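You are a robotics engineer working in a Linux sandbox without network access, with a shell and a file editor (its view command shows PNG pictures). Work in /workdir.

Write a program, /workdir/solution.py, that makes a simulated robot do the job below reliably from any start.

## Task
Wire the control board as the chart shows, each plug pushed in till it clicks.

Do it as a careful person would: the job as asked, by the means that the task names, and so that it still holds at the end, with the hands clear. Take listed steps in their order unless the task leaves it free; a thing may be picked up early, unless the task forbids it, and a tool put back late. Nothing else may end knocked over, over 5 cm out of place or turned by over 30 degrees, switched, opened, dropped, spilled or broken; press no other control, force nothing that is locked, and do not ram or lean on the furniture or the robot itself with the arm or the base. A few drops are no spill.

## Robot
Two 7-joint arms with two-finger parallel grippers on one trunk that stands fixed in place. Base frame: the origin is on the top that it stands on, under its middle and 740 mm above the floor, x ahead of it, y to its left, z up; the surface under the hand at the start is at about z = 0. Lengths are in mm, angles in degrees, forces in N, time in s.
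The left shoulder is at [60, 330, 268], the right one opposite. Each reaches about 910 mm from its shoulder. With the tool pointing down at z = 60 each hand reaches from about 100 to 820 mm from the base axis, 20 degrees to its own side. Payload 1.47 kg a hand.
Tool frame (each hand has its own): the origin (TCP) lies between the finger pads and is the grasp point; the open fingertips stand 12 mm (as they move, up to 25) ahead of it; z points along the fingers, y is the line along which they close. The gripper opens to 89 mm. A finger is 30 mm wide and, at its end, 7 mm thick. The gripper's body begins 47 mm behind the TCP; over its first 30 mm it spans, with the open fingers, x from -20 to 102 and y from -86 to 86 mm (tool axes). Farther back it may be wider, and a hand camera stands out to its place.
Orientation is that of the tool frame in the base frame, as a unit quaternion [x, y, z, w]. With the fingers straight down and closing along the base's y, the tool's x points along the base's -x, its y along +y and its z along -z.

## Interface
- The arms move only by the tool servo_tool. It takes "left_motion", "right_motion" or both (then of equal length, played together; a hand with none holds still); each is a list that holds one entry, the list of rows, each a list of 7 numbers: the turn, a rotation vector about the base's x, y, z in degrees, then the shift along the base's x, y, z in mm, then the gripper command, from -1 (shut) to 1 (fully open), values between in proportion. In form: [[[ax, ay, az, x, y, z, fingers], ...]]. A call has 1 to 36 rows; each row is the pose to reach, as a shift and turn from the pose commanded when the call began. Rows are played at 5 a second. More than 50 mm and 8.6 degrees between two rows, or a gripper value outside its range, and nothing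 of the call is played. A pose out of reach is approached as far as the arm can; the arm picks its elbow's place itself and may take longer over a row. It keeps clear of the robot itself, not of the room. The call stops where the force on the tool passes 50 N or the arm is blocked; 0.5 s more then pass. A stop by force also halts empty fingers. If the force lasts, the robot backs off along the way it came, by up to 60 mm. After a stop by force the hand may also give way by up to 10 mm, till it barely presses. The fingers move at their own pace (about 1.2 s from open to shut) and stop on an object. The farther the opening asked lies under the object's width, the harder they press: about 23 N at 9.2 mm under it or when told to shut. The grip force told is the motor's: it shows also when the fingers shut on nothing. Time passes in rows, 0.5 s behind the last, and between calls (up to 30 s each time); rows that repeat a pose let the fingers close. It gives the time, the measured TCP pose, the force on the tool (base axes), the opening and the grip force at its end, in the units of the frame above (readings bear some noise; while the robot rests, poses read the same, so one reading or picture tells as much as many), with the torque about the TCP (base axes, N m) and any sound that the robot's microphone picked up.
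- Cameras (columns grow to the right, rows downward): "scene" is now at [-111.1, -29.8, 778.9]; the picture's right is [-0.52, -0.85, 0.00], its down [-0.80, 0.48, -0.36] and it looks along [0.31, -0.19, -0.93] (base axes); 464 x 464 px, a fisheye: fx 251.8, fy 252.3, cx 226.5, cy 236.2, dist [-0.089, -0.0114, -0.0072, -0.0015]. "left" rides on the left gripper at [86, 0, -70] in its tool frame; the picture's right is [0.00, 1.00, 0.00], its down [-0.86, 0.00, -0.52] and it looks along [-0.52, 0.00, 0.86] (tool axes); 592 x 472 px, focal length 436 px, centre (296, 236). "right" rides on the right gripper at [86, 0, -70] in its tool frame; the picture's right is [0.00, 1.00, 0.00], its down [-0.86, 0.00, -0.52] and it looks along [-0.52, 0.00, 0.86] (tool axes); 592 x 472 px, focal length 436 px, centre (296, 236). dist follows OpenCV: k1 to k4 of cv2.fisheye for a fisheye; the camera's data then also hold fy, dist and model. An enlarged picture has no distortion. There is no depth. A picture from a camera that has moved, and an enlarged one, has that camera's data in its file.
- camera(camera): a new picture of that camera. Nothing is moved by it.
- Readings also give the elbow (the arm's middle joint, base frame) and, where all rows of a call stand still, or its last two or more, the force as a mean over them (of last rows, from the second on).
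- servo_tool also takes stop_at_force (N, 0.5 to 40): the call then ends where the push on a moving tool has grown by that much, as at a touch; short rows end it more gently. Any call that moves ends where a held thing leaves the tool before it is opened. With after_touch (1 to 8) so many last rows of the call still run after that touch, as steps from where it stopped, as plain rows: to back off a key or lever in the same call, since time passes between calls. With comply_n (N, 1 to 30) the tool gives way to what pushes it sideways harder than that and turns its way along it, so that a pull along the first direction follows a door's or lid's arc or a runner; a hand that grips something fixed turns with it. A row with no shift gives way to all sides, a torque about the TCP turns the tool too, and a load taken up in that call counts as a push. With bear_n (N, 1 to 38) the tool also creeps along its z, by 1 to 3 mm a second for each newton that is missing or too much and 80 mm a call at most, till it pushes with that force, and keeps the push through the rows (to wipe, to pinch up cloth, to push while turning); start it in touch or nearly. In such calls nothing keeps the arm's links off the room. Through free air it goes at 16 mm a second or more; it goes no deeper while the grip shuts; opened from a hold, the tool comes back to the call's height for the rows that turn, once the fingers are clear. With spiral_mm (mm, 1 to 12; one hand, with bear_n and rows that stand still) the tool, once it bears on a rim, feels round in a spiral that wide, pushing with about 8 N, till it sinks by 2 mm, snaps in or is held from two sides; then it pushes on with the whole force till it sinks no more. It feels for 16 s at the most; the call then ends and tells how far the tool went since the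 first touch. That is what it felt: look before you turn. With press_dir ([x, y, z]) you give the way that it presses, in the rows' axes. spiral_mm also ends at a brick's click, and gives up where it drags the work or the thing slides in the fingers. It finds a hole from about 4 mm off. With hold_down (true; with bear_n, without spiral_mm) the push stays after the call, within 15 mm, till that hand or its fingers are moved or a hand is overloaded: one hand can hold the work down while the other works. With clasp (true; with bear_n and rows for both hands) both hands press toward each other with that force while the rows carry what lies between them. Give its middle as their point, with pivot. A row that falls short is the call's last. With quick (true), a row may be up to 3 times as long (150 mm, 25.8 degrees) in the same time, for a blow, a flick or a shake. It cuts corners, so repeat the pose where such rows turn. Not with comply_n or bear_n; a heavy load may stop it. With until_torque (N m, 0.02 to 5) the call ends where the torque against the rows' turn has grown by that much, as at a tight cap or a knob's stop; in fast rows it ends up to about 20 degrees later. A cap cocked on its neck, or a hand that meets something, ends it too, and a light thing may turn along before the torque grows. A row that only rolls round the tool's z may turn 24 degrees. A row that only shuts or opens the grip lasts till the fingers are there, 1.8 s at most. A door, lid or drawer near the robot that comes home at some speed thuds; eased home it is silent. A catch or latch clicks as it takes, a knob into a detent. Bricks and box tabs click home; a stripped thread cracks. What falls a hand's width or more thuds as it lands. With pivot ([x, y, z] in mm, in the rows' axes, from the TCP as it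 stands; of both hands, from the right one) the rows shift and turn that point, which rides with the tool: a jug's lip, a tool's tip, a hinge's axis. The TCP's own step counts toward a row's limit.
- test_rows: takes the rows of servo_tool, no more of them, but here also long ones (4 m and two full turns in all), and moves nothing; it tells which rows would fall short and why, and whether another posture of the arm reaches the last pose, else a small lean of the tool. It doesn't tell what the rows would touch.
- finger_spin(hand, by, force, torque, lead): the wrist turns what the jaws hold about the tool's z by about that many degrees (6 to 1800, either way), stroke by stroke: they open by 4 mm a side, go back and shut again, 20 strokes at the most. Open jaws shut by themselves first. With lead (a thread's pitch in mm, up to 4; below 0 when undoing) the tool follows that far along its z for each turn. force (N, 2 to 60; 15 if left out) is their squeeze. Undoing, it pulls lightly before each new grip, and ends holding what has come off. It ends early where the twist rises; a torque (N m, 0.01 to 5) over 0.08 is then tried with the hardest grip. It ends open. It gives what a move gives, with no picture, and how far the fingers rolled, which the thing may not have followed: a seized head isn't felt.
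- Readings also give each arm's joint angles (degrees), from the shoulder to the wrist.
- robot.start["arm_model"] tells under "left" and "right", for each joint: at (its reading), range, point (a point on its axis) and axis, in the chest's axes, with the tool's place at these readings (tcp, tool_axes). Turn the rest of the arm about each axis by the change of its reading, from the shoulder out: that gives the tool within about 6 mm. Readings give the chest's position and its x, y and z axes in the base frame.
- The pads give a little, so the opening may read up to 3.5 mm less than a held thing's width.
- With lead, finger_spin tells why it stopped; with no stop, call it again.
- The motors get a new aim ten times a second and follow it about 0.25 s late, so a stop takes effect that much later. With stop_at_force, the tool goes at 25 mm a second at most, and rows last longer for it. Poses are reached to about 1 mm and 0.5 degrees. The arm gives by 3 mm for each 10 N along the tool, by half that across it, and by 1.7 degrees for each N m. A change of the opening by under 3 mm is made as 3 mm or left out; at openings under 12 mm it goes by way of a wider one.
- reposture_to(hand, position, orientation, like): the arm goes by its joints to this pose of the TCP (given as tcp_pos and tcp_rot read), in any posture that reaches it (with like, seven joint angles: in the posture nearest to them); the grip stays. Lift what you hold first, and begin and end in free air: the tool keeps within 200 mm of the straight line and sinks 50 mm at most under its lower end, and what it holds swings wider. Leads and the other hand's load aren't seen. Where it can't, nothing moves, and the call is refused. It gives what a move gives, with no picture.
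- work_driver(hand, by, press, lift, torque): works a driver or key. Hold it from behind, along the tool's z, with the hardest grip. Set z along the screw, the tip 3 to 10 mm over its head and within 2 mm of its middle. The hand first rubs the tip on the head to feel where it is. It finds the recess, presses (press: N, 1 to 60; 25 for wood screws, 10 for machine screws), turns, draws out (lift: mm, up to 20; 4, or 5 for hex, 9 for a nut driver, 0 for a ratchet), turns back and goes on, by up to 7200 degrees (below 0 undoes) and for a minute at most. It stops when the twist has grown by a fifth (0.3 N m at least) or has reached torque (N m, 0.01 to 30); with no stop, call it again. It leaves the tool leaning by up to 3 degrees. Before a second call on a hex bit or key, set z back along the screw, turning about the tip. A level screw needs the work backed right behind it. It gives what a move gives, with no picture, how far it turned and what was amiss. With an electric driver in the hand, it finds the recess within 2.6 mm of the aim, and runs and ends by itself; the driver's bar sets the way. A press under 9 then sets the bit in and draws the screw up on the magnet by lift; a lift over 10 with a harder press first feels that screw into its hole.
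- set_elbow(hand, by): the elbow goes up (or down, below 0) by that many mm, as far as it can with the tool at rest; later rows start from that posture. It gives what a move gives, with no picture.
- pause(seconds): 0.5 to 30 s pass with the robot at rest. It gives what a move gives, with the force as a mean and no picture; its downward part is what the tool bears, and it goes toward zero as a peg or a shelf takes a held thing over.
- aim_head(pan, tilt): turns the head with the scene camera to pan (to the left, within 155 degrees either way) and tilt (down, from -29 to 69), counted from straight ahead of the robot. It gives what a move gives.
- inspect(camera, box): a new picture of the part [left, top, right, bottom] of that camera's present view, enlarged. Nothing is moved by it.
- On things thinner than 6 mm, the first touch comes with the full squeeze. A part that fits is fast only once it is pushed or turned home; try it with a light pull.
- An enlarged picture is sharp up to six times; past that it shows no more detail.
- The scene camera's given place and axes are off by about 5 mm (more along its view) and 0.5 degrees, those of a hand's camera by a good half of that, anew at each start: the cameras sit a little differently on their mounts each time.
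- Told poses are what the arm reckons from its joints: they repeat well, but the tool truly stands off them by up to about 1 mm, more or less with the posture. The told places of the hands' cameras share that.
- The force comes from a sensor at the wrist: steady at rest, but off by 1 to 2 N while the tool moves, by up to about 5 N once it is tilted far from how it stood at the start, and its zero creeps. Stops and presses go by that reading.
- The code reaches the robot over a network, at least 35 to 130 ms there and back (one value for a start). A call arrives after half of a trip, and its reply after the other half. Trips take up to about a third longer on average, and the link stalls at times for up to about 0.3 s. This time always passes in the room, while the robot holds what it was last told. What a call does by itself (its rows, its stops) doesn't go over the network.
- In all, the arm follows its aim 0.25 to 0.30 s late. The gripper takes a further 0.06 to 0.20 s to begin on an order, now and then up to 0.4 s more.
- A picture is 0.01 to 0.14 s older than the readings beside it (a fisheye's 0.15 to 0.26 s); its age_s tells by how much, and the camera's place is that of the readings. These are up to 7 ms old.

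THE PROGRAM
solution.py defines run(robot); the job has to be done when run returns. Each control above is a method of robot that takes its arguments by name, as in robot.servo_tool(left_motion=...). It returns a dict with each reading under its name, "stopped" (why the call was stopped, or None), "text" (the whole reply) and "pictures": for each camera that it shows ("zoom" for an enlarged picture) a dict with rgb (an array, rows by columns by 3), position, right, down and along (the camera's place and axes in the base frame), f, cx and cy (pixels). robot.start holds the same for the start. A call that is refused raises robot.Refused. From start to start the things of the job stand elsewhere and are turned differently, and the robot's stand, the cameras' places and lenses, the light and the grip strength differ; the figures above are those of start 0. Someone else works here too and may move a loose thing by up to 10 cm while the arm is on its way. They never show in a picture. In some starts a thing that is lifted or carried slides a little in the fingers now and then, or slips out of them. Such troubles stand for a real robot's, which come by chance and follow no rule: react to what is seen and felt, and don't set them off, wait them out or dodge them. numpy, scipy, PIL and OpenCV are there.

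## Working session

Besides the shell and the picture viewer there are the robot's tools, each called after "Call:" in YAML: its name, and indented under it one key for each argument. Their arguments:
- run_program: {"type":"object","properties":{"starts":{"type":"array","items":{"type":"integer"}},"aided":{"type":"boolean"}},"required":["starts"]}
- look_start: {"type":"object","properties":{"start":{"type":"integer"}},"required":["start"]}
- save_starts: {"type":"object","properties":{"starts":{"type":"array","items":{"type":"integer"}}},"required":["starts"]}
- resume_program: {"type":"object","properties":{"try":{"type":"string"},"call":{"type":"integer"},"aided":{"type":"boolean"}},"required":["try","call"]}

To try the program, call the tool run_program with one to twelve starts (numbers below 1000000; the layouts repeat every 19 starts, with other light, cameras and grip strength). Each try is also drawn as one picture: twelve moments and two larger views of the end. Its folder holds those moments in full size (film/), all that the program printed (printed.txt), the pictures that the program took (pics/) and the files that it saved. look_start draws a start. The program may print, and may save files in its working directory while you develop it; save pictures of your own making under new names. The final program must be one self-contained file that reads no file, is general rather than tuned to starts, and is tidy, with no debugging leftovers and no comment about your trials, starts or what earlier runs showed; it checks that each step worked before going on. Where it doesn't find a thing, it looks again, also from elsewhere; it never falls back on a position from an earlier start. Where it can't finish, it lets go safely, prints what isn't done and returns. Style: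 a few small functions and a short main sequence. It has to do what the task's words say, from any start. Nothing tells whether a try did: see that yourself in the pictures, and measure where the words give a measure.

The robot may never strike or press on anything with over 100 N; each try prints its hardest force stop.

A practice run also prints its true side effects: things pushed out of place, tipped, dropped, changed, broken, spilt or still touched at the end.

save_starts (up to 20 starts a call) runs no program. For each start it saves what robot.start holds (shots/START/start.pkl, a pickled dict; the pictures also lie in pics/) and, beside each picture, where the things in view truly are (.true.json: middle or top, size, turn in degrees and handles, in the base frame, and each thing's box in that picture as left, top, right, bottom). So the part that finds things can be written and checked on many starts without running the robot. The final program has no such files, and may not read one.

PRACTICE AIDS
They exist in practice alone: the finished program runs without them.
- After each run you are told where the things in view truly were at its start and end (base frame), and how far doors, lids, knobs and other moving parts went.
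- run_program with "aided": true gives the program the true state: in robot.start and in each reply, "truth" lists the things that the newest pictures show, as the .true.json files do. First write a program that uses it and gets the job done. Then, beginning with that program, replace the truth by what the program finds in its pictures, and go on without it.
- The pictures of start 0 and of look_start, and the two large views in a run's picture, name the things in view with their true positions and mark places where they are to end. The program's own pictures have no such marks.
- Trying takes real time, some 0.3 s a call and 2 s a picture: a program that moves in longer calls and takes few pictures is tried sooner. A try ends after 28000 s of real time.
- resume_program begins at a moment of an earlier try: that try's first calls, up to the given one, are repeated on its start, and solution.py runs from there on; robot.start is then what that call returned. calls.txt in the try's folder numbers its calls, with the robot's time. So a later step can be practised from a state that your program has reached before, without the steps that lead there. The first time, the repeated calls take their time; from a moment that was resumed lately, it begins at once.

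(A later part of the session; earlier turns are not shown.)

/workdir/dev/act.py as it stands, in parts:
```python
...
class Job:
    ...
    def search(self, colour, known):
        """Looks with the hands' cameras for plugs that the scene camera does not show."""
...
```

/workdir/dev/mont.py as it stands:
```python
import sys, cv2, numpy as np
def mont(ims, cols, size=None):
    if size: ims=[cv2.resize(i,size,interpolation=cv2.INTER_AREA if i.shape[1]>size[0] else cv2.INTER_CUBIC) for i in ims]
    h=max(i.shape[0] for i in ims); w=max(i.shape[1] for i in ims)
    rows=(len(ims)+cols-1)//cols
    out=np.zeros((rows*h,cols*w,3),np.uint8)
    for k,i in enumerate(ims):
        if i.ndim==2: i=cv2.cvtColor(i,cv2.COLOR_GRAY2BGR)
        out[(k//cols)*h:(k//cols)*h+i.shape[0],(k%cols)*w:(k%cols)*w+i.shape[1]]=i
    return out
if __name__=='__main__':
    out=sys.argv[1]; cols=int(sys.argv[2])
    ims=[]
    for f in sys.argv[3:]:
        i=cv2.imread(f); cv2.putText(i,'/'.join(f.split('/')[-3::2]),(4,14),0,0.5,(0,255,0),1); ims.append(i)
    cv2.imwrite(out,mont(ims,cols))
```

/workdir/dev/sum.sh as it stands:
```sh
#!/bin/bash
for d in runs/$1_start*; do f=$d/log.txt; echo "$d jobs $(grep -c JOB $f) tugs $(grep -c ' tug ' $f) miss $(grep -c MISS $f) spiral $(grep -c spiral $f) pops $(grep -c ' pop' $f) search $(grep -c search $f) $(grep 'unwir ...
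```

View /workdir/dev/v.png

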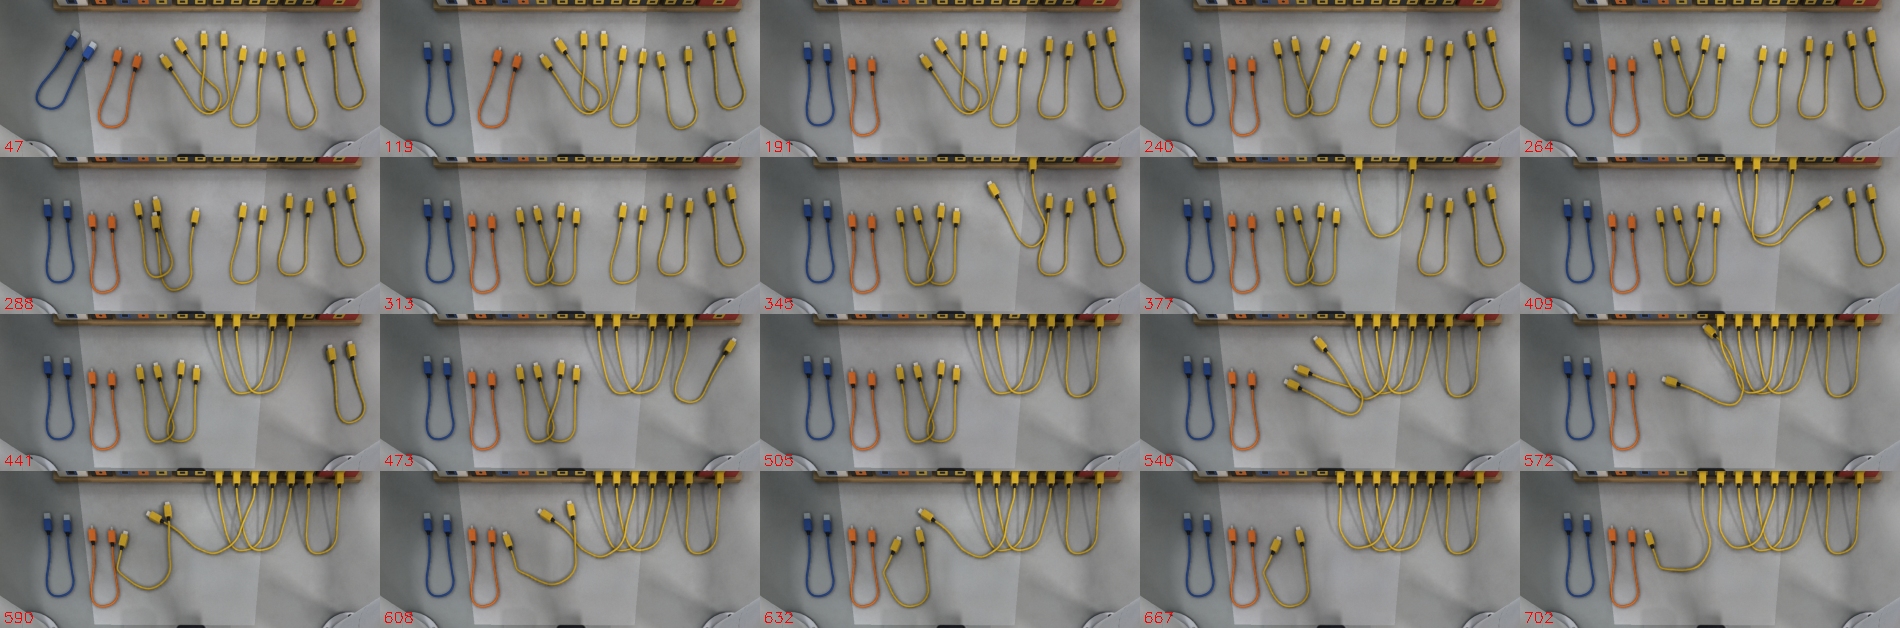

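Call:
run_program:
  starts: [43,48,49,50,51,52,53,54,55,56]

```text
start 43: the program ran to its end; ended at 1087 s after 772 calls; force stops 0; side effects: none; picture: runs/021_start43/film.png
truly, at the start (base frame, mm): blue network lead middle [299.0, 275.0, 3.0]; blue network plug middle [391.0, 280.0, 6.0], turned -100.0 degrees; blue network plug middle [383.0, 239.0, 6.0], turned -100.0 degrees; orange lamp lead middle [263.0, 157.0, 3.0]; orange lamp plug middle [353.0, 153.0, 6.0], turned -106.0 degrees; orange lamp plug middle [341.0, 112.0, 6.0], turned -106.0 degrees; yellow bus lead middle [262.0, 25.0, 3.0]; yellow bus plug middle [342.0, 66.0, 6.0], turned -76.0 degrees; yellow bus plug middle [352.0, 26.0, 6.0], turned -76.0 degrees; yellow bus lead middle [307.0, -45.0, 5.0]; yellow bus plug middle [394.0, -13.0, 6.0], turned -82.0 degrees; yellow bus plug middle [393.0, -56.0, 6.0], turned -83.0 degrees; yellow bus lead middle [247.0, -93.0, 4.0]; yellow bus plug middle [333.0, -105.0, 7.0], turned -117.0 degrees; yellow bus plug middle [322.0, -146.0, 6.0], turned -110.0 degrees; yellow bus lead middle [319.0, -186.0, 3.0]
truly, at the end (base frame, mm): blue network lead middle [353.0, 186.0, 17.0]; blue network plug middle [440.0, 240.0, 27.0], turned -90.0 degrees; blue network plug middle [440.0, 132.0, 27.0], turned -90.0 degrees; orange lamp lead middle [352.0, 138.0, 15.0]; orange lamp plug middle [439.0, 181.0, 27.0], turned -90.0 degrees; orange lamp plug middle [439.0, 95.0, 27.0], turned -90.0 degrees; yellow bus lead middle [352.0, 37.0, 15.0]; yellow bus plug middle [438.0, 58.0, 27.0], turned -90.0 degrees; yellow bus plug middle [438.0, 16.0, 27.0], turned -90.0 degrees; yellow bus lead middle [354.0, -80.0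, 21.0]; yellow bus plug middle [438.0, -20.0, 28.0], turned -90.0 degrees; yellow bus plug middle [438.0, -129.0, 27.0], turned -91.0 degrees; yellow bus lead middle [364.0, -126.0, 17.0]; yellow bus plug middle [438.0, -57.0, 27.0], turned -89.0 degrees; yellow bus plug middle [438.0, -166.0, 27.0], turned -90.0 degrees; yellow bus lead middle [356.0, -159.0, 15.0]
 771 unwired []
real 792 cpu 99

start 48: the program ran to its end; ended at 1292 s after 883 calls; force stops 0; side effects: none; picture: runs/021_start48/film.png
truly, at the start (base frame, mm): blue network lead middle [302.0, 292.0, 3.0]; blue network plug middle [390.0, 266.0, 6.0], turned -119.0 degrees; blue network plug middle [369.0, 230.0, 6.0], turned -119.0 degrees; orange lamp lead middle [297.0, 128.0, 3.0]; orange lamp plug middle [383.0, 158.0, 6.0], turned -84.0 degrees; orange lamp plug middle [387.0, 116.0, 6.0], turned -84.0 degrees; yellow bus lead middle [258.0, 66.0, 3.0]; yellow bus plug middle [347.0, 79.0, 6.0], turned -95.0 degrees; yellow bus plug middle [343.0, 37.0, 6.0], turned -95.0 degrees; yellow bus lead middle [315.0, 0.0, 3.0]; yellow bus plug middle [405.0, 4.0, 6.0], turned -101.0 degrees; yellow bus plug middle [397.0, -37.0, 6.0], turned -101.0 degrees; yellow bus lead middle [228.0, -71.0, 3.0]; yellow bus plug middle [315.0, -47.0, 6.0], turned -88.0 degrees; yellow bus plug middle [316.0, -89.0, 6.0], turned -88.0 degrees; yellow bus lead middle [227.0, -234.0, 4.0]
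truly, at the end (base frame, mm): blue network lead middle [353.0, 186.0, 16.0]; blue network plug middle [440.0, 240.0, 27.0], turned -90.0 degrees; blue network plug middle [440.0, 132.0, 27.0], turned -90.0 degrees; orange lamp lead middle [353.0, 138.0, 14.0]; orange lamp plug middle [439.0, 181.0, 27.0], turned -90.0 degrees; orange lamp plug middle [439.0, 95.0, 27.0], turned -90.0 degrees; yellow bus lead middle [352.0, 37.0, 15.0]; yellow bus plug middle [438.0, 58.0, 27.0], turned -90.0 degrees; yellow bus plug middle [438.0, 16.0, 27.0], turned -90.0 degrees; yellow bus lead middle [353.0, -75.0, 18.0]; yellow bus plug middle [438.0, -20.0, 27.0], turned -90.0 degrees; yellow bus plug middle [438.0, -130.0, 27.0], turned -90.0 degrees; yellow bus lead middle [354.0, -111.0, 14.0]; yellow bus plug middle [438.0, -57.0, 27.0], turned -90.0 degrees; yellow bus plug middle [438.0, -166.0, 27.0], turned -90.0 degrees; yellow bus lead middle [355.0, -158.0, 17.0]
 883 unwired []
real 935 cpu 125

start 49: the program ran to its end; ended at 1060 s after 744 calls; force stops 0; side effects: none; picture: runs/021_start49/film.png
truly, at the start (base frame, mm): blue network lead middle [258.0, 236.0, 3.0]; blue network plug middle [349.0, 251.0, 6.0], turned -67.0 degrees; orange lamp lead middle [281.0, 159.0, 3.0]; orange lamp plug middle [367.0, 191.0, 6.0], turned -84.0 degrees; orange lamp plug middle [369.0, 148.0, 6.0], turned -84.0 degrees; yellow bus lead middle [228.0, 26.0, 3.0]; yellow bus lead middle [304.0, 69.0, 3.0]; yellow bus plug middle [394.0, 62.0, 6.0], turned -108.0 degrees; yellow bus plug middle [380.0, 22.0, 6.0], turned -108.0 degrees; yellow bus lead middle [278.0, -57.0, 3.0]; yellow bus plug middle [365.0, -38.0, 6.0], turned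 -91.0 degrees; yellow bus plug middle [365.0, -80.0, 6.0], turned -91.0 degrees; yellow bus lead middle [233.0, -168.0, 3.0]; yellow bus lead middle [279.0, -320.0, 3.0]; yellow bus plug middle [336.0, -250.0, 6.0], turned -53.0 degrees; yellow bus plug middle [362.0, -283.0, 6.0], turned -53.0 degrees
truly, at the end (base frame, mm): blue network lead middle [353.0, 236.0, 16.0]; blue network plug middle [440.0, 182.0, 27.0], turned -90.0 degrees; orange lamp lead middle [352.0, 188.0, 15.0]; orange lamp plug middle [439.0, 231.0, 27.0], turned -90.0 degrees; orange lamp plug middle [439.0, 145.0, 27.0], turned -90.0 degrees; yellow bus lead middle [353.0, -20.0, 19.0]; yellow bus plug middle [438.0, 30.0, 27.0], turned -90.0 degrees; yellow bus plug middle [438.0, -79.0, 27.0], turned -90.0 degrees; yellow bus lead middle [359.0, 63.0, 17.0]; yellow bus plug middle [438.0, 108.0, 27.0], turned -90.0 degrees; yellow bus plug middle [438.0, 66.0, 27.0], turned -90.0 degrees; yellow bus lead middle [354.0, -61.0, 14.0]; yellow bus plug middle [438.0, -7.0, 27.0], turned -90.0 degrees; yellow bus plug middle [438.0, -116.0, 27.0], turned -90.0 degrees; yellow bus lead middle [354.0, -97.0, 16.0]; yellow bus plug middle [438.0, -43.0, 27.0], turned -90.0 degrees
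 744 unwired []
real 799 cpu 99

start 50: the program ran to its end; ended at 1016 s after 730 calls; force stops 0; side effects: none; picture: runs/021_start50/film.png
truly, at the start (base frame, mm): blue network lead middle [269.0, 207.0, 6.0]; blue network plug middle [353.0, 251.0, 6.0], turned -51.0 degrees; orange lamp lead middle [270.0, 199.0, 3.0]; orange lamp plug middle [367.0, 197.0, 6.0], turned -101.0 degrees; yellow bus lead middle [319.0, 87.0, 3.0]; yellow bus plug middle [407.0, 103.0, 6.0], turned -93.0 degrees; yellow bus plug middle [405.0, 61.0, 6.0], turned -93.0 degrees; yellow bus lead middle [262.0, 6.0, 3.0]; yellow bus plug middle [351.0, -4.0, 6.0], turned -83.0 degrees; yellow bus lead middle [317.0, -85.0, 5.0]; yellow bus plug middle [402.0, -48.0, 6.0], turned -78.0 degrees; yellow bus lead middle [260.0, -133.0, 4.0]; yellow bus lead middle [311.0, -273.0, 3.0]; white middle plate middle [470.0, -470.0, 15.0], turned -80.0 degrees; wiring chart middle [663.0, 9.0, 133.0], turned -92.0 degrees; red roller middle [345.0, -418.0, 18.0], turned -90.0 degrees
truly, at the end (base frame, mm): blue network lead middle [353.0, 236.0, 16.0]; blue network plug middle [440.0, 182.0, 27.0], turned -90.0 degrees; orange lamp lead middle [354.0, 177.0, 15.0]; orange lamp plug middle [439.0, 231.0, 27.0], turned -90.0 degrees; orange lamp plug middle [439.0, 145.0, 27.0], turned -90.0 degrees; yellow bus lead middle [354.0, 102.0, 18.0]; yellow bus plug middle [438.0, 108.0, 27.0], turned -90.0 degrees; yellow bus plug middle [438.0, 66.0, 27.0], turned -90.0 degrees; yellow bus lead middle [353.0, -25.0, 17.0]; yellow bus plug middle [438.0, 30.0, 27.0], turned -90.0 degrees; yellow bus plug middle [438.0, -80.0, 27.0], turned -90.0 degrees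; yellow bus lead middle [354.0, -61.0, 16.0]; yellow bus plug middle [438.0, -7.0, 27.0], turned -90.0 degrees; yellow bus plug middle [438.0, -116.0, 27.0], turned -90.0 degrees; yellow bus lead middle [354.0, -97.0, 14.0]; yellow bus plug middle [438.0, -43.0, 27.0], turned -90.0 degrees
 730 unwired []
real 757 cpu 93

start 51: the program ran to its end; ended at 1303 s after 881 calls; force stops 0; side effects: none; picture: runs/021_start51/film.png
truly, at the start (base frame, mm): blue network lead middle [202.0, 266.0, 3.0]; blue network plug middle [294.0, 277.0, 6.0], turned -96.0 degrees; blue network plug middle [288.0, 236.0, 6.0], turned -97.0 degrees; orange lamp lead middle [301.0, 232.0, 3.0]; orange lamp plug middle [389.0, 251.0, 6.0], turned -91.0 degrees; orange lamp plug middle [388.0, 209.0, 6.0], turned -91.0 degrees; yellow bus lead middle [318.0, 149.0, 3.0]; yellow bus plug middle [407.0, 160.0, 6.0], turned -97.0 degrees; yellow bus plug middle [402.0, 118.0, 6.0], turned -97.0 degrees; yellow bus lead middle [293.0, 69.0, 3.0]; yellow bus plug middle [382.0, 78.0, 6.0], turned -98.0 degrees; yellow bus plug middle [377.0, 36.0, 6.0], turned -98.0 degrees; yellow bus lead middle [297.0, -35.0, 3.0]; yellow bus plug middle [385.0, -13.0, 6.0], turned -88.0 degrees; yellow bus plug middle [383.0, -52.0, 6.0], turned -88.0 degrees; yellow bus lead middle [292.0, -114.0, 3.0]
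truly, at the end (base frame, mm): blue network lead middle [366.0, 286.0, 16.0]; blue network plug middle [440.0, 232.0, 27.0], turned -90.0 degrees; orange lamp lead middle [352.0, 240.0, 17.0]; orange lamp plug middle [439.0, 195.0, 27.0], turned -91.0 degrees; yellow bus lead middle [352.0, 137.0, 15.0]; yellow bus plug middle [438.0, 158.0, 27.0], turned -90.0 degrees; yellow bus plug middle [438.0, 116.0, 27.0], turned -90.0 degrees; yellow bus lead middle [353.0, 25.0, 18.0]; yellow bus plug middle [438.0, 80.0, 27.0], turned -90.0 degrees; yellow bus plug middle [438.0, -30.0, 27.0], turned -90.0 degrees; yellow bus lead middle [354.0, -12.0, 15.0]; yellow bus plug middle [438.0, 42.0, 28.0], turned -88.0 degrees; yellow bus plug middle [438.0, -66.0, 27.0], turned -91.0 degrees; yellow bus lead middle [354.0, -48.0, 17.0]; yellow bus plug middle [438.0, 7.0, 28.0], turned -89.0 degrees; yellow bus plug middle [438.0, -103.0, 27.0], turned -90.0 degrees
 881 unwired []
real 988 cpu 117

start 52: the program ran to its end; ended at 1194 s after 807 calls; force stops 0; side effects: none; picture: runs/021_start52/film.png
truly, at the start (base frame, mm): blue network lead middle [242.0, 242.0, 3.0]; blue network plug middle [319.0, 291.0, 6.0], turned -70.0 degrees; blue network plug middle [333.0, 252.0, 6.0], turned -70.0 degrees; orange lamp lead middle [234.0, 158.0, 3.0]; orange lamp plug middle [317.0, 193.0, 6.0], turned -80.0 degrees; orange lamp plug middle [326.0, 151.0, 6.0], turned -80.0 degrees; yellow bus lead middle [258.0, 85.0, 3.0]; yellow bus plug middle [345.0, 112.0, 6.0], turned -86.0 degrees; yellow bus plug middle [345.0, 70.0, 6.0], turned -86.0 degrees; yellow bus lead middle [257.0, -41.0, 5.0]; yellow bus plug middle [315.0, 28.0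, 6.0], turned -54.0 degrees; yellow bus plug middle [344.0, -14.0, 6.0], turned -60.0 degrees; yellow bus lead middle [258.0, -72.0, 23.0]; yellow bus plug middle [332.0, -107.0, 10.0], turned 157.0 degrees; yellow bus lead middle [180.0, -141.0, 3.0]; yellow bus lead middle [205.0, -292.0, 3.0]
truly, at the end (base frame, mm): blue network lead middle [303.0, 236.0, 17.0]; blue network plug middle [390.0, 182.0, 27.0], turned -90.0 degrees; orange lamp lead middle [302.0, 188.0, 15.0]; orange lamp plug middle [389.0, 231.0, 27.0], turned -90.0 degrees; orange lamp plug middle [389.0, 145.0, 27.0], turned -90.0 degrees; yellow bus lead middle [302.0, 87.0, 15.0]; yellow bus plug middle [388.0, 108.0, 27.0], turned -90.0 degrees; yellow bus plug middle [388.0, 66.0, 27.0], turned -90.0 degrees; yellow bus lead middle [304.0, -30.0, 20.0]; yellow bus plug middle [388.0, 30.0, 27.0], turned -90.0 degrees; yellow bus plug middle [388.0, -80.0, 27.0], turned -90.0 degrees; yellow bus lead middle [315.0, -76.0, 18.0]; yellow bus plug middle [388.0, -7.0, 27.0], turned -89.0 degrees; yellow bus plug middle [388.0, -116.0, 27.0], turned -90.0 degrees; yellow bus lead middle [304.0, -103.0, 17.0]; yellow bus plug middle [388.0, -43.0, 27.0], turned -89.0 degrees
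 807 unwired []
real 842 cpu 113

start 53: the program ran to its end; ended at 1188 s after 815 calls; force stops 0; side effects: none; picture: runs/021_start53/film.png
truly, at the start (base frame, mm): blue network lead middle [227.0, 293.0, 3.0]; orange lamp lead middle [189.0, 160.0, 3.0]; yellow bus lead middle [197.0, 84.0, 4.0]; yellow bus plug middle [286.0, 74.0, 6.0], turned -84.0 degrees; yellow bus lead middle [194.0, 34.0, 4.0]; yellow bus lead middle [177.0, -55.0, 3.0]; yellow bus lead middle [183.0, -182.0, 3.0]; yellow bus lead middle [272.0, -203.0, 3.0]; yellow bus plug middle [359.0, -171.0, 6.0], turned -93.0 degrees; yellow bus plug middle [357.0, -213.0, 6.0], turned -93.0 degrees; wiring chart middle [620.0, 40.0, 133.0], turned -92.0 degrees; red roller middle [295.0, -418.0, 18.0], turned -90.0 degrees; red roller middle [247.0, -418.0, 18.0], turned -90.0 degrees; red roller middle [295.0, -466.0, 18.0], turned -90.0 degrees
truly, at the end (base frame, mm): blue network lead middle [303.0, 236.0, 16.0]; blue network plug middle [390.0, 182.0, 27.0], turned -90.0 degrees; orange lamp lead middle [302.0, 188.0, 15.0]; orange lamp plug middle [389.0, 231.0, 27.0], turned -90.0 degrees; orange lamp plug middle [389.0, 145.0, 27.0], turned -90.0 degrees; yellow bus lead middle [307.0, 64.0, 16.0]; yellow bus plug middle [388.0, 108.0, 27.0], turned -90.0 degrees; yellow bus plug middle [388.0, 66.0, 27.0], turned -90.0 degrees; yellow bus lead middle [304.0, -18.0, 19.0]; yellow bus plug middle [388.0, 30.0, 27.0], turned -90.0 degrees; yellow bus plug middle [388.0, -79.0, 27.0], turned -91.0 degrees; yellow bus lead middle [304.0, -61.0, 14.0]; yellow bus plug middle [388.0, -7.0, 27.0], turned -89.0 degrees; yellow bus plug middle [388.0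, -116.0, 27.0], turned -90.0 degrees; yellow bus lead middle [304.0, -98.0, 16.0]; yellow bus plug middle [388.0, -43.0, 27.0], turned -90.0 degrees
 815 unwired []
real 864 cpu 106

start 54: the program ran to its end; ended at 1082 s after 771 calls; force stops 0; side effects: none; picture: runs/021_start54/film.png
truly, at the start (base frame, mm): blue network lead middle [229.0, 255.0, 3.0]; orange lamp lead middle [189.0, 100.0, 3.0]; yellow bus lead middle [206.0, 5.0, 3.0]; yellow bus lead middle [199.0, -39.0, 5.0]; yellow bus lead middle [248.0, -147.0, 3.0]; yellow bus plug middle [327.0, -104.0, 6.0], turned -75.0 degrees; yellow bus plug middle [338.0, -144.0, 6.0], turned -75.0 degrees; yellow bus lead middle [242.0, -218.0, 3.0]; yellow bus plug middle [330.0, -197.0, 6.0], turned -90.0 degrees; yellow bus plug middle [329.0, -239.0, 6.0], turned -90.0 degrees; yellow bus lead middle [224.0, -285.0, 3.0]; yellow bus plug middle [313.0, -294.0, 6.0], turned -109.0 degrees; yellow bus plug middle [299.0, -334.0, 6.0], turned -109.0 degrees; wiring chart middle [626.0, -53.0, 133.0], turned -90.0 degrees; red roller middle [295.0, -468.0, 18.0], turned -90.0 degrees; red roller middle [247.0, -468.0, 18.0], turned -90.0 degrees
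truly, at the end (base frame, mm): blue network lead middle [303.0, 186.0, 16.0]; blue network plug middle [390.0, 132.0, 27.0], turned -90.0 degrees; orange lamp lead middle [303.0, 138.0, 14.0]; orange lamp plug middle [389.0, 181.0, 27.0], turned -90.0 degrees; orange lamp plug middle [389.0, 95.0, 27.0], turned -90.0 degrees; yellow bus lead middle [302.0, 37.0, 15.0]; yellow bus plug middle [388.0, 58.0, 27.0], turned -90.0 degrees; yellow bus plug middle [388.0, 16.0, 27.0], turned -90.0 degrees; yellow bus lead middle [303.0, -75.0, 18.0]; yellow bus plug middle [388.0, -20.0, 27.0], turned -90.0 degrees; yellow bus plug middle [388.0, -130.0, 27.0], turned -90.0 degrees; yellow bus lead middle [304.0, -111.0, 15.0]; yellow bus plug middle [388.0, -57.0, 27.0], turned -90.0 degrees; yellow bus plug middle [388.0, -166.0, 27.0], turned -90.0 degrees; yellow bus lead middle [304.0, -148.0, 16.0]; yellow bus plug middle [388.0, -93.0, 27.0], turned -89.0 degrees
 771 unwired []
real 802 cpu 101

start 55: the program ran to its end; ended at 1314 s after 888 calls; force stops 0; side effects: none; picture: runs/021_start55/film.png
truly, at the start (base frame, mm): yellow bus lead middle [248.0, 131.0, 3.0]; yellow bus lead middle [314.0, 83.0, 3.0]; yellow bus plug middle [406.0, 93.0, 6.0], turned -107.0 degrees; yellow bus plug middle [394.0, 53.0, 6.0], turned -107.0 degrees; yellow bus lead middle [286.0, -22.0, 3.0]; yellow bus plug middle [371.0, 8.0, 6.0], turned -84.0 degrees; yellow bus plug middle [375.0, -34.0, 6.0], turned -84.0 degrees; yellow bus lead middle [318.0, -103.0, 3.0]; yellow bus plug middle [402.0, -70.0, 6.0], turned -82.0 degrees; yellow bus plug middle [408.0, -112.0, 6.0], turned -82.0 degrees; yellow bus lead middle [324.0, -250.0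, 3.0]; yellow bus plug middle [409.0, -222.0, 6.0], turned -85.0 degrees; yellow bus plug middle [412.0, -264.0, 6.0], turned -85.0 degrees; wiring chart middle [664.0, 112.0, 133.0], turned -87.0 degrees; white middle plate middle [470.0, -420.0, 15.0], turned -80.0 degrees; left roller board middle [320.0, -415.0, 5.0], turned -90.0 degrees
truly, at the end (base frame, mm): blue network lead middle [358.0, 304.0, 16.0]; blue network plug middle [440.0, 232.0, 27.0], turned -90.0 degrees; orange lamp lead middle [353.0, 239.0, 15.0]; orange lamp plug middle [439.0, 195.0, 27.0], turned -90.0 degrees; yellow bus lead middle [352.0, 136.0, 15.0]; yellow bus plug middle [438.0, 158.0, 27.0], turned -90.0 degrees; yellow bus plug middle [438.0, 116.0, 27.0], turned -90.0 degrees; yellow bus lead middle [354.0, 17.0, 18.0]; yellow bus plug middle [438.0, 80.0, 27.0], turned -90.0 degrees; yellow bus plug middle [438.0, -30.0, 27.0], turned -90.0 degrees; yellow bus lead middle [354.0, -12.0, 14.0]; yellow bus plug middle [438.0, 43.0, 27.0], turned -89.0 degrees; yellow bus plug middle [438.0, -66.0, 27.0], turned -90.0 degrees; yellow bus lead middle [354.0, -48.0, 16.0]; yellow bus plug middle [438.0, 7.0, 27.0], turned -89.0 degrees; yellow bus plug middle [438.0, -103.0, 27.0], turned -91.0 degrees
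 888 unwired []
real 959 cpu 126

start 56: the program ran to its end; ended at 1077 s after 763 calls; force stops 0; side effects: none; picture: runs/021_start56/film.png
truly, at the start (base frame, mm): blue network lead middle [238.0, 278.0, 3.0]; blue network plug middle [325.0, 308.0, 6.0], turned -84.0 degrees; blue network plug middle [329.0, 266.0, 6.0], turned -84.0 degrees; orange lamp lead middle [184.0, 156.0, 3.0]; yellow bus lead middle [263.0, 110.0, 3.0]; yellow bus plug middle [353.0, 113.0, 6.0], turned -101.0 degrees; yellow bus plug middle [345.0, 72.0, 6.0], turned -101.0 degrees; yellow bus lead middle [194.0, 8.0, 3.0]; yellow bus lead middle [268.0, -59.0, 3.0]; yellow bus plug middle [357.0, -53.0, 6.0], turned -99.0 degrees; yellow bus plug middle [350.0, -94.0, 6.0], turned -99.0 degrees; yellow bus lead middle [263.0, -138.0, 3.0]; yellow bus plug middle [353.0, -140.0, 6.0], turned -104.0 degrees; yellow bus plug middle [343.0, -180.0, 6.0], turned -104.0 degrees; yellow bus lead middle [261.0, -335.0, 3.0]; wiring chart middle [605.0, -32.0, 133.0], turned -88.0 degrees
truly, at the end (base frame, mm): blue network lead middle [303.0, 236.0, 16.0]; blue network plug middle [390.0, 182.0, 27.0], turned -90.0 degrees; orange lamp lead middle [302.0, 188.0, 14.0]; orange lamp plug middle [389.0, 231.0, 27.0], turned -90.0 degrees; orange lamp plug middle [389.0, 145.0, 27.0], turned -90.0 degrees; yellow bus lead middle [302.0, 87.0, 15.0]; yellow bus plug middle [388.0, 108.0, 27.0], turned -90.0 degrees; yellow bus plug middle [388.0, 66.0, 27.0], turned -90.0 degrees; yellow bus lead middle [303.0, -26.0, 17.0]; yellow bus plug middle [388.0, 30.0, 27.0], turned -90.0 degrees; yellow bus plug middle [388.0, -80.0, 27.0], turned -90.0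 degrees; yellow bus lead middle [304.0, -61.0, 14.0]; yellow bus plug middle [388.0, -7.0, 27.0], turned -90.0 degrees; yellow bus plug middle [388.0, -116.0, 27.0], turned -90.0 degrees; yellow bus lead middle [304.0, -97.0, 16.0]; yellow bus plug middle [388.0, -43.0, 27.0], turned -90.0 degrees
 763 unwired []
real 812 cpu 96
```

```bash
cd /workdir; dev/sum.sh 021; grep -h REFUSED runs/021*/log.txt; ls runs/021_start52 runs/021_start52/film; tail -5 runs/021_start52/printed.txt | cut -c1-300
```

```text
runs/021_start43 jobs 24 tugs 0 miss 1 spiral 1 pops 0 search 0  771 unwired [] real 792 cpu 99
runs/021_start48 jobs 30 tugs 1 miss 0 spiral 0 pops 0 search 0  883 unwired [] real 935 cpu 125
runs/021_start49 jobs 24 tugs 2 miss 0 spiral 0 pops 0 search 0  744 unwired [] real 799 cpu 99
       227 SETBACK the fingers did not shut on it
runs/021_start50 jobs 23 tugs 0 miss 0 spiral 0 pops 0 search 0  730 unwired [] real 757 cpu 93
runs/021_start51 jobs 28 tugs 1 miss 4 spiral 4 pops 0 search 0  881 unwired [] real 988 cpu 117
runs/021_start52 jobs 27 tugs 2 miss 0 spiral 0 pops 0 search 0  807 unwired [] real 842 cpu 113
       293 SETBACK the fingers did not shut on it
runs/021_start53 jobs 26 tugs 0 miss 1 spiral 1 pops 0 search 0  815 unwired [] real 864 cpu 106
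runs/021_start54 jobs 25 tugs 0 miss 0 spiral 0 pops 0 search 0  771 unwired [] real 802 cpu 101
runs/021_start55 jobs 30 tugs 2 miss 0 spiral 0 pops 0 search 0  888 unwired [] real 959 cpu 126
runs/021_start56 jobs 24 tugs 0 miss 1 spiral 1 pops 0 search 0  763 unwired [] real 812 cpu 96
      !! REFUSED 6 reposture_to it found no way there; nothing moved
runs/021_start52:
calls.txt
film
film.png
log.txt
pics
printed.txt
rec.pkl
solution.py

runs/021_start52/film:
00_0s.png
01_72s.png
02_123s.png
03_223s.png
04_322s.png
05_487s.png
06_556s.png
07_706s.png
08_812s.png
09_956s.png
10_1093s.png
11_1194s.png
 807 unwired []
real 842 cpu 113
```

View /workdir/runs/021_start52/film.png

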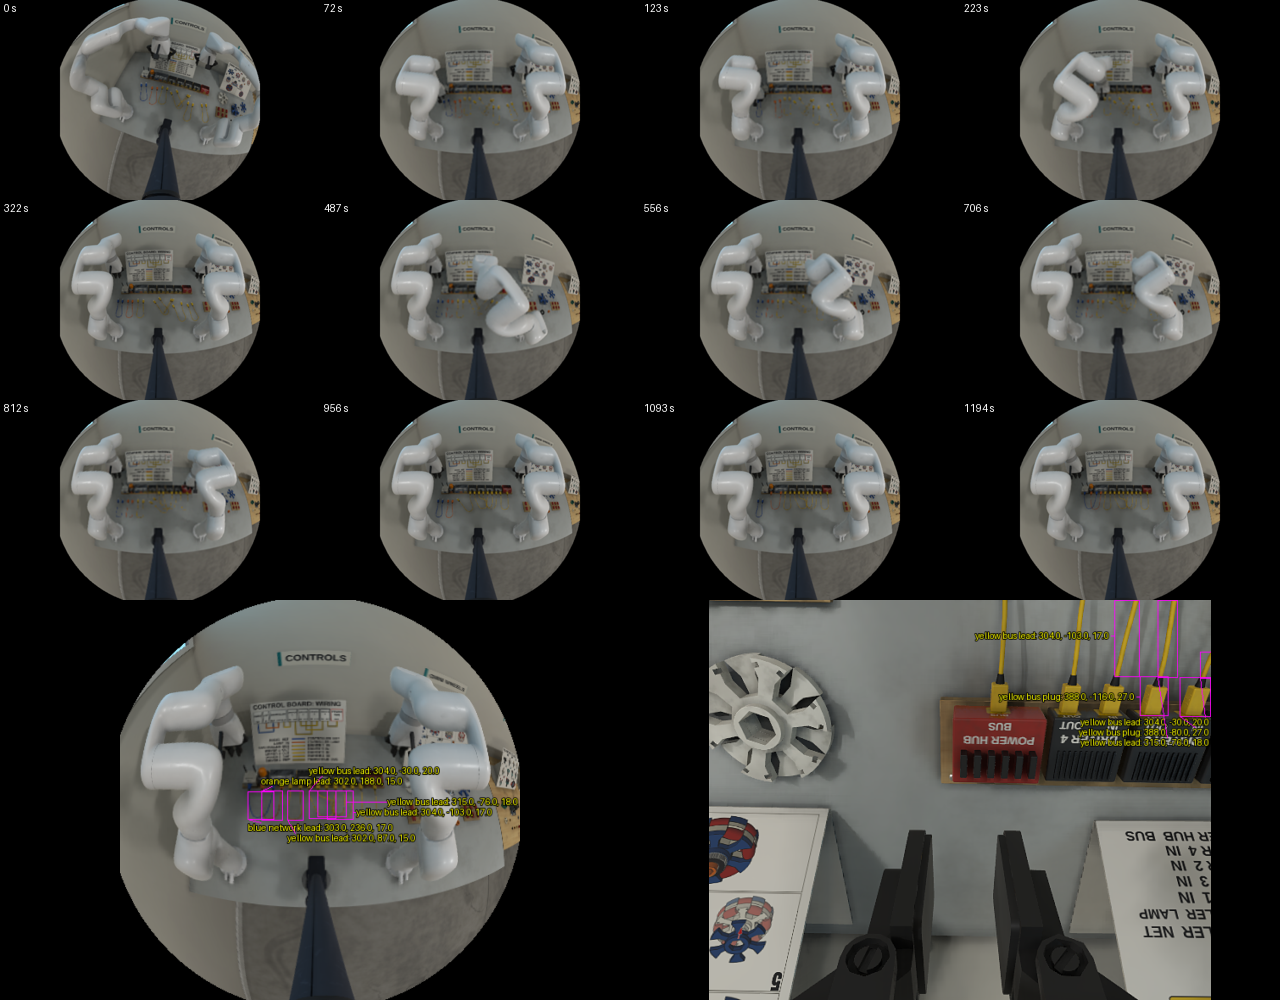

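```bash
cd /workdir; ls runs/021_start52/pics | head -30 | tr '\n' ' '; python3 - <<'E'
import cv2,glob
for f in sorted(glob.glob('runs/021_start52/pics/*'))[:24]:
    if f.endswith(('png','jpg')): print(f,cv2.imread(f).shape)
print(cv2.imread('runs/021_start52/film/11_1194s.png').shape)
E
```

```text
000_left.json 000_left.png 000_right.json 000_right.png 000_scene.json 000_scene.png 013_scene.json 013_scene.png 014_zoom.json 014_zoom.png 015_zoom.json 015_zoom.png 016_zoom.json 016_zoom.png 017_zoom.json 017_zoom.png 020_left.json 020_left.png 023_left.json 023_left.png 025_left.json 025_left.png 027_left.json 027_left.png 030_left.json 030_left.png 037_right.json 037_right.png 039_right.json 039_right.png runs/021_start52/pics/000_left.png (472, 592, 3)
runs/021_start52/pics/000_right.png (472, 592, 3)
runs/021_start52/pics/000_scene.png (464, 464, 3)
runs/021_start52/pics/013_scene.png (464, 464, 3)
runs/021_start52/pics/014_zoom.png (464, 464, 3)
runs/021_start52/pics/015_zoom.png (464, 464, 3)
runs/021_start52/pics/016_zoom.png (464, 464, 3)
runs/021_start52/pics/017_zoom.png (464, 464, 3)
runs/021_start52/pics/020_left.png (472, 592, 3)
runs/021_start52/pics/023_left.png (472, 592, 3)
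runs/021_start52/pics/025_left.png (472, 592, 3)
runs/021_start52/pics/027_left.png (472, 592, 3)
(400, 640, 3)
```

```bash
cd /workdir; python3 - <<'E'
import cv2,glob,json,numpy as np,sys
sys.path.insert(0,'dev')
from mont import mont
ims=[]
for d in ['021_start48','021_start51','021_start53','021_start56','020_start39','020_start45']:
    f=sorted(glob.glob(f'runs/{d}/pics/0*_scene.png'))[1]
    im=cv2.imread(f)[90:200,150:330]
    ims.append(cv2.resize(im,None,fx=3,fy=3,interpolation=cv2.INTER_CUBIC))
cv2.imwrite('dev/v.png',mont(ims,3))
E
```

```text
(no output)
```

View /workdir/dev/v.png

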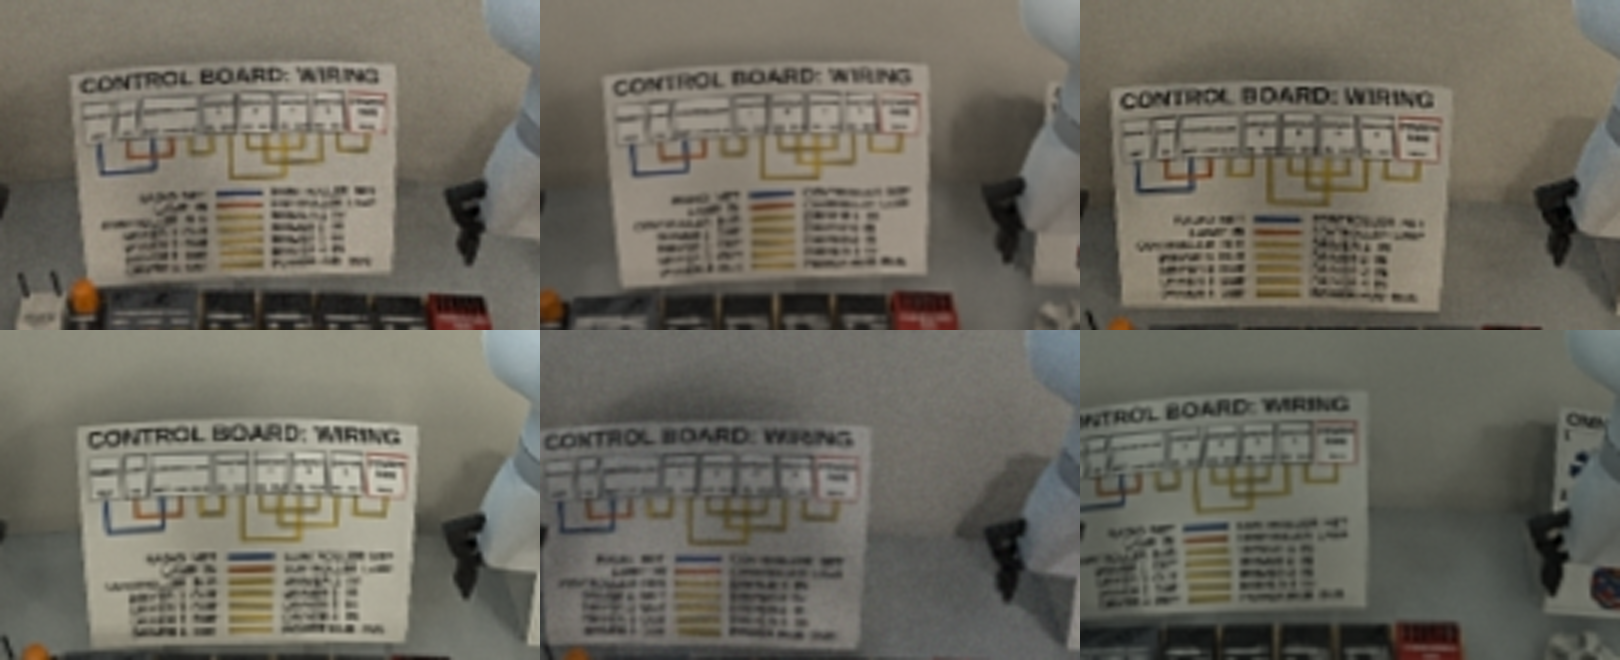

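```bash
cd /workdir; cat runs/01[6-9]*/log.txt runs/02*/log.txt | grep SETBACK | sed 's/^ *[0-9]* //' | sort | uniq -c | sort -rn; cat runs/01[6-9]*/log.txt runs/02*/log.txt | grep '!!' | sed 's/[0-9.]\+/N/g' | cut -c1-150 | sort | uniq -c | sort -rn | head -20; python3 - <<'E'
import glob,re,numpy as np
for f in sorted(glob.glob('/workdir/runs/02[01]*/log.txt')):
    big=[]
    for l in open(f):
        m=re.search(r'held .* d \[(.*?)\]',l)
        if m:
            d=np.array(m.group(1).split(),float)
            if abs(d[[0,2]]).max()>2.2 or abs(d[4])>4: big.append((l.split()[0],d[[0,2,4]].tolist()))
    print(f[-19:-8],big)
E
```

```text
     42 SETBACK the fingers did not shut on it
     34 SETBACK the fingers met something
     15 SETBACK a cable drew tight
      5 SETBACK out of reach
      2 SETBACK the plug sits askew in the fingers
      1 SETBACK the plug is not where it was seen
      1 SETBACK it was in the wrong socket
     79       !! N servo_tool [] stopped in row N (right hand): the force on the tool changed by as much as was asked; the commanded  None
     42       !! N servo_tool [] stopped in row N (left hand): the force on the tool changed by as much as was asked; the commanded p None
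     34       !! N servo_tool []  pop
     20       !! N servo_tool [] stopped in row N (right hand): the force on the tool changed by as much as was asked; the commanded None
     18       !! N servo_tool [] stopped in row N (left hand): the force on the tool changed by as much as was asked; the commanded  None
     10       !! N servo_tool [] stopped in row N (right hand): it sank and bears again, or is held from two sides; the commanded pos None
     10       !! N servo_tool [] stopped in row N (left hand): it sank and bears again, or is held from two sides; the commanded pose None
      6       !! N servo_tool []  thud
      3       !! N servo_tool [] stopped in row N (right hand): the force on the tool passed its limit at N N (the readings are from None
      2       !! N servo_tool [] stopped in row N (right hand): the force on the tool changed by as much as was asked; the commanded  pop
      1       !! REFUSED N reposture_to it found no way there; nothing moved
      1       !! N servo_tool [] stopped in row N (right hand): the held thing left the tool; the commanded pose is now the measured  None
      1       !! N servo_tool [] stopped in row N (right hand): the force on the tool changed by as much as was asked; the commanded pop
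      1       !! N servo_tool [] stopped in row N (left hand): the held thing left the tool; the commanded pose is now the measured o None
      1       !! N servo_tool [] stopped in row N (left hand): it sank and bears again, or is held from two sides; the commanded pose snap
      1       !! N servo_tool []  pop, thud
      1       !! N servo_tool []  pop, pop
020_start38 []
020_start39 []
020_start40 []
020_start41 []
020_start42 []
020_start43 []
020_start44 []
020_start45 []
020_start46 [('534', [-0.6, -0.7, -4.8])]
020_start47 []
021_start43 []
021_start48 []
021_start49 [('504', [-0.7, 0.8, 5.7])]
021_start50 []
021_start51 []
021_start52 []
021_start53 []
021_start54 []
021_start55 []
021_start56 []
```

```bash
cd /workdir; grep -B5 -A5 MISS runs/021_start51/log.txt | cut -c1-200 | grep -v "options\|down\|shut\|survey"; grep -B5 -A3 SETBACK runs/021_start52/log.txt runs/021_start49/log.txt -h | cut -c1-220
```

```text
 332 JOB yellow[383.4, -53.2, 6.0, 1.2, 0.0, -0.0]/0.99 -> 10 None cost 0.0 back 7
 339   close yellow[383.4, -53.2, 6.0, 1.2, 0.0, -0.0]/0.99 1.0 yellow[384.0, -52.8, 5.3, 2.2, 0.5, 0.6]/0.98
 348   held yellow[7.3, 0.1, -20.9, 0.0, 0.5, 0.0]/0.98 d [-1.2 -0.5  1.9  0.  -0.1  0. ] 1.0 hole [ 0.1 -0.3] 0.9
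 352     push 0.2/7,-1,2 1.0/13,-2,5 MISS
 355   held yellow[6.1, -0.3, -19.0, 0.0, 0.4, 0.0]/1.00 d [ 0.2 -0.1 -0.1 -0.   0.   0. ] 1.0 hole [ 0.  -0.3] 0.9
      !! 358 servo_tool [] stopped in row 3 (right hand): it sank and bears again, or is held from two sides; the commanded pos None
 358     spiral [ 7.7 -0.3  1.6] 
 364     push 4.5/-2,-0,0 4.5/6,-2,2 4.6/10,-2,4 4.9/17,-4,6 5.3/24,-6,10 9.7/21,-5,6 CLICK
--
 374 JOB yellow[411.4, -1.3, 6.0, 18.6, 0.0, -0.0]/0.99 -> 7 None cost 0.0 back 7
 381   close yellow[411.4, -1.3, 6.0, 18.6, 0.0, -0.0]/0.99 1.0 yellow[410.5, -0.7, 5.6, 20.3, 0.4, 0.5]/0.98
 390   held yellow[6.6, -0.8, -20.5, 0.0, 0.1, 0.0]/0.98 d [-0.6  0.5  0.8  0.   0.  -0. ] 1.0 hole [-0.1 -0.3] 0.92
 396     push 0.7/9,1,3 1.2/14,3,4 MISS
 399   held yellow[6.0, -0.3, -19.7, 0.0, 0.2, 0.0]/1.00 d [ 0.2  0.  -0.1  0.  -0.1 -0. ] 1.0 hole [ 0.1 -0.3] 0.91
      !! 403 servo_tool [] stopped in row 3 (left hand): it sank and bears again, or is held from two sides; the commanded pose snap
 403     spiral [10.8 -0.6  0.1] snap
 412   seen (324,389,9)-(315,324,-30)/18 (327,268,-32)-(351,295,-23)/11 7-10/7 (374,217,5)-(369,173,1)/4 (383,-132,0)-(376,-101,-5)/4 (388,-212,-28)-(368,-249,-28)/4 (372,120,5)-(371,78,2)/4 [] 14
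--
 412 JOB yellow[376.0, -101.8, 6.0, -5.8, 0.0, -0.0]/0.99 -> 8 None cost 0.0 back 7
 419   close yellow[376.0, -101.8, 6.0, -5.8, 0.0, -0.0]/0.99 1.0 yellow[376.5, -101.2, 5.5, -5.3, 0.5, 0.2]/0.98
 429   held yellow[7.2, 0.1, -23.8, 0.0, 0.6, 0.0]/0.98 d [-0.8 -0.4  1.4 -0.  -0.1 -0. ] 1.0 hole [-0.2 -0.3] 0.93
 433     push 0.6/7,-1,2 1.1/14,-4,4 MISS
 436   held yellow[6.3, -0.3, -22.4, 0.0, 0.6, 0.0]/1.00 d [ 0.4  0.1 -0.5  0.  -0.1  0. ] 1.0 hole [-0.1 -0.5] 0.93
      !! 440 servo_tool [] stopped in row 3 (right hand): it sank and bears again, or is held from two sides; the commanded pos None
 440     spiral [ 7.7 -0.1  1.1] 
 444     push 3.9/1,-0,0 4.1/7,-2,2 5.3/12,-2,3 9.1/11,-2,3 CLICK
--
 553 JOB yellow[371.2, 78.8, 6.0, 2.2, 0.0, 0.0]/0.99 -> 9 None cost 0.0 back 7
 560   close yellow[371.2, 78.8, 6.0, 2.2, 0.0, 0.0]/0.99 1.0 yellow[372.2, 78.5, 5.5, 1.7, 0.4, -0.2]/0.98
 569   held yellow[7.2, 0.4, -20.9, 0.0, 0.4, 0.0]/0.98 d [-1.1 -0.9  1.4  0.1 -0.  -0. ] 1.0 hole [-0.2 -0.4] 0.92
 573     push 0.4/9,-2,3 0.8/17,-4,6 MISS
 576   held yellow[6.0, -0.5, -19.4, 0.0, 0.4, 0.0]/1.00 d [ 0.6  0.4 -0.7 -0.1 -0.1 -0. ] 1.0 hole [ 0.  -0.5] 0.91
      !! 579 servo_tool [] stopped in row 3 (right hand): it sank and bears again, or is held from two sides; the commanded pos None
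 579     spiral [ 6.2 -0.3  0. ] 
 583     push 3.3/3,-0,1 3.5/10,-2,3 4.3/13,-3,4 8.0/13,-2,4 CLICK
 287   tug (10.5, 9.4, yellow[323.0, -96.9, 6.0, 7.9, 0.0, 0.0]/1.00, Tug(grip=array([292.1, -58.5,   2. ]), yaw=-49.47170448613045, shift=array([-5.5, 29.5,  0. ]), twist=40.0, aloft=True))
      !! 290 servo_tool [] stopped in row 14 (right hand): the force on the tool changed by as much as was asked; the commanded None
 290   down [292.4 -58.6  29.2] [-0.2 -0.1  0.8]
 293   shut [292.3 -58.5  29.3] [-0.1  0.2 -0.6] 0.0
Looking again: the fingers did not shut on it
 293 SETBACK the fingers did not shut on it
 302 survey
 302   seen (319,305,0)-(323,348,3)/3 (319,215,2)-(322,255,5)/4 (319,122,1)-(325,167,5)/3 (300,-153,0)-(300,-192,1)/4 (341,29,21)-(321,70,24)/3 (282,-246,16)-(294,-287,16)/4 (319,-114,-35)-(335,-106,-40)/4 [] 14
 302   options {7: 66.5}
--
 215 JOB yellow[315.6, 91.3, 6.0, 22.9, -0.0, -0.0]/0.84 -> 6 yellow[329.9, 61.9, 6.0, 0.0, 0.0, 0.0]/1.00 cost 5.0 back 7
 222   close yellow[315.6, 91.3, 6.0, 22.9, -0.0, -0.0]/0.84 0.77 yellow[316.2, 90.3, 6.6, 8.5, -2.9, 0.2]/0.71
 224   down [309.5  89.1  27.3] [ 0.5 -0.8  4.8]
 227   shut [309.8  89.2  28.2] [0.8 0.  2.4] 15.2
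Looking again: the fingers did not shut on it
 227 SETBACK the fingers did not shut on it
 236 survey
 236   seen (351,348,4)-(349,307,1)/4 (370,214,2)-(371,255,5)/3 (394,120,10)-(379,156,15)/4 (318,-194,-3)-(320,-152,-3)/4 (361,-284,38)-(335,-251,37)/4 (364,-81,-1)-(364,-38,0)/3 (327,29,-2)-(319,86,3)/3 [] 14
 236   options {6: 24.1}
```

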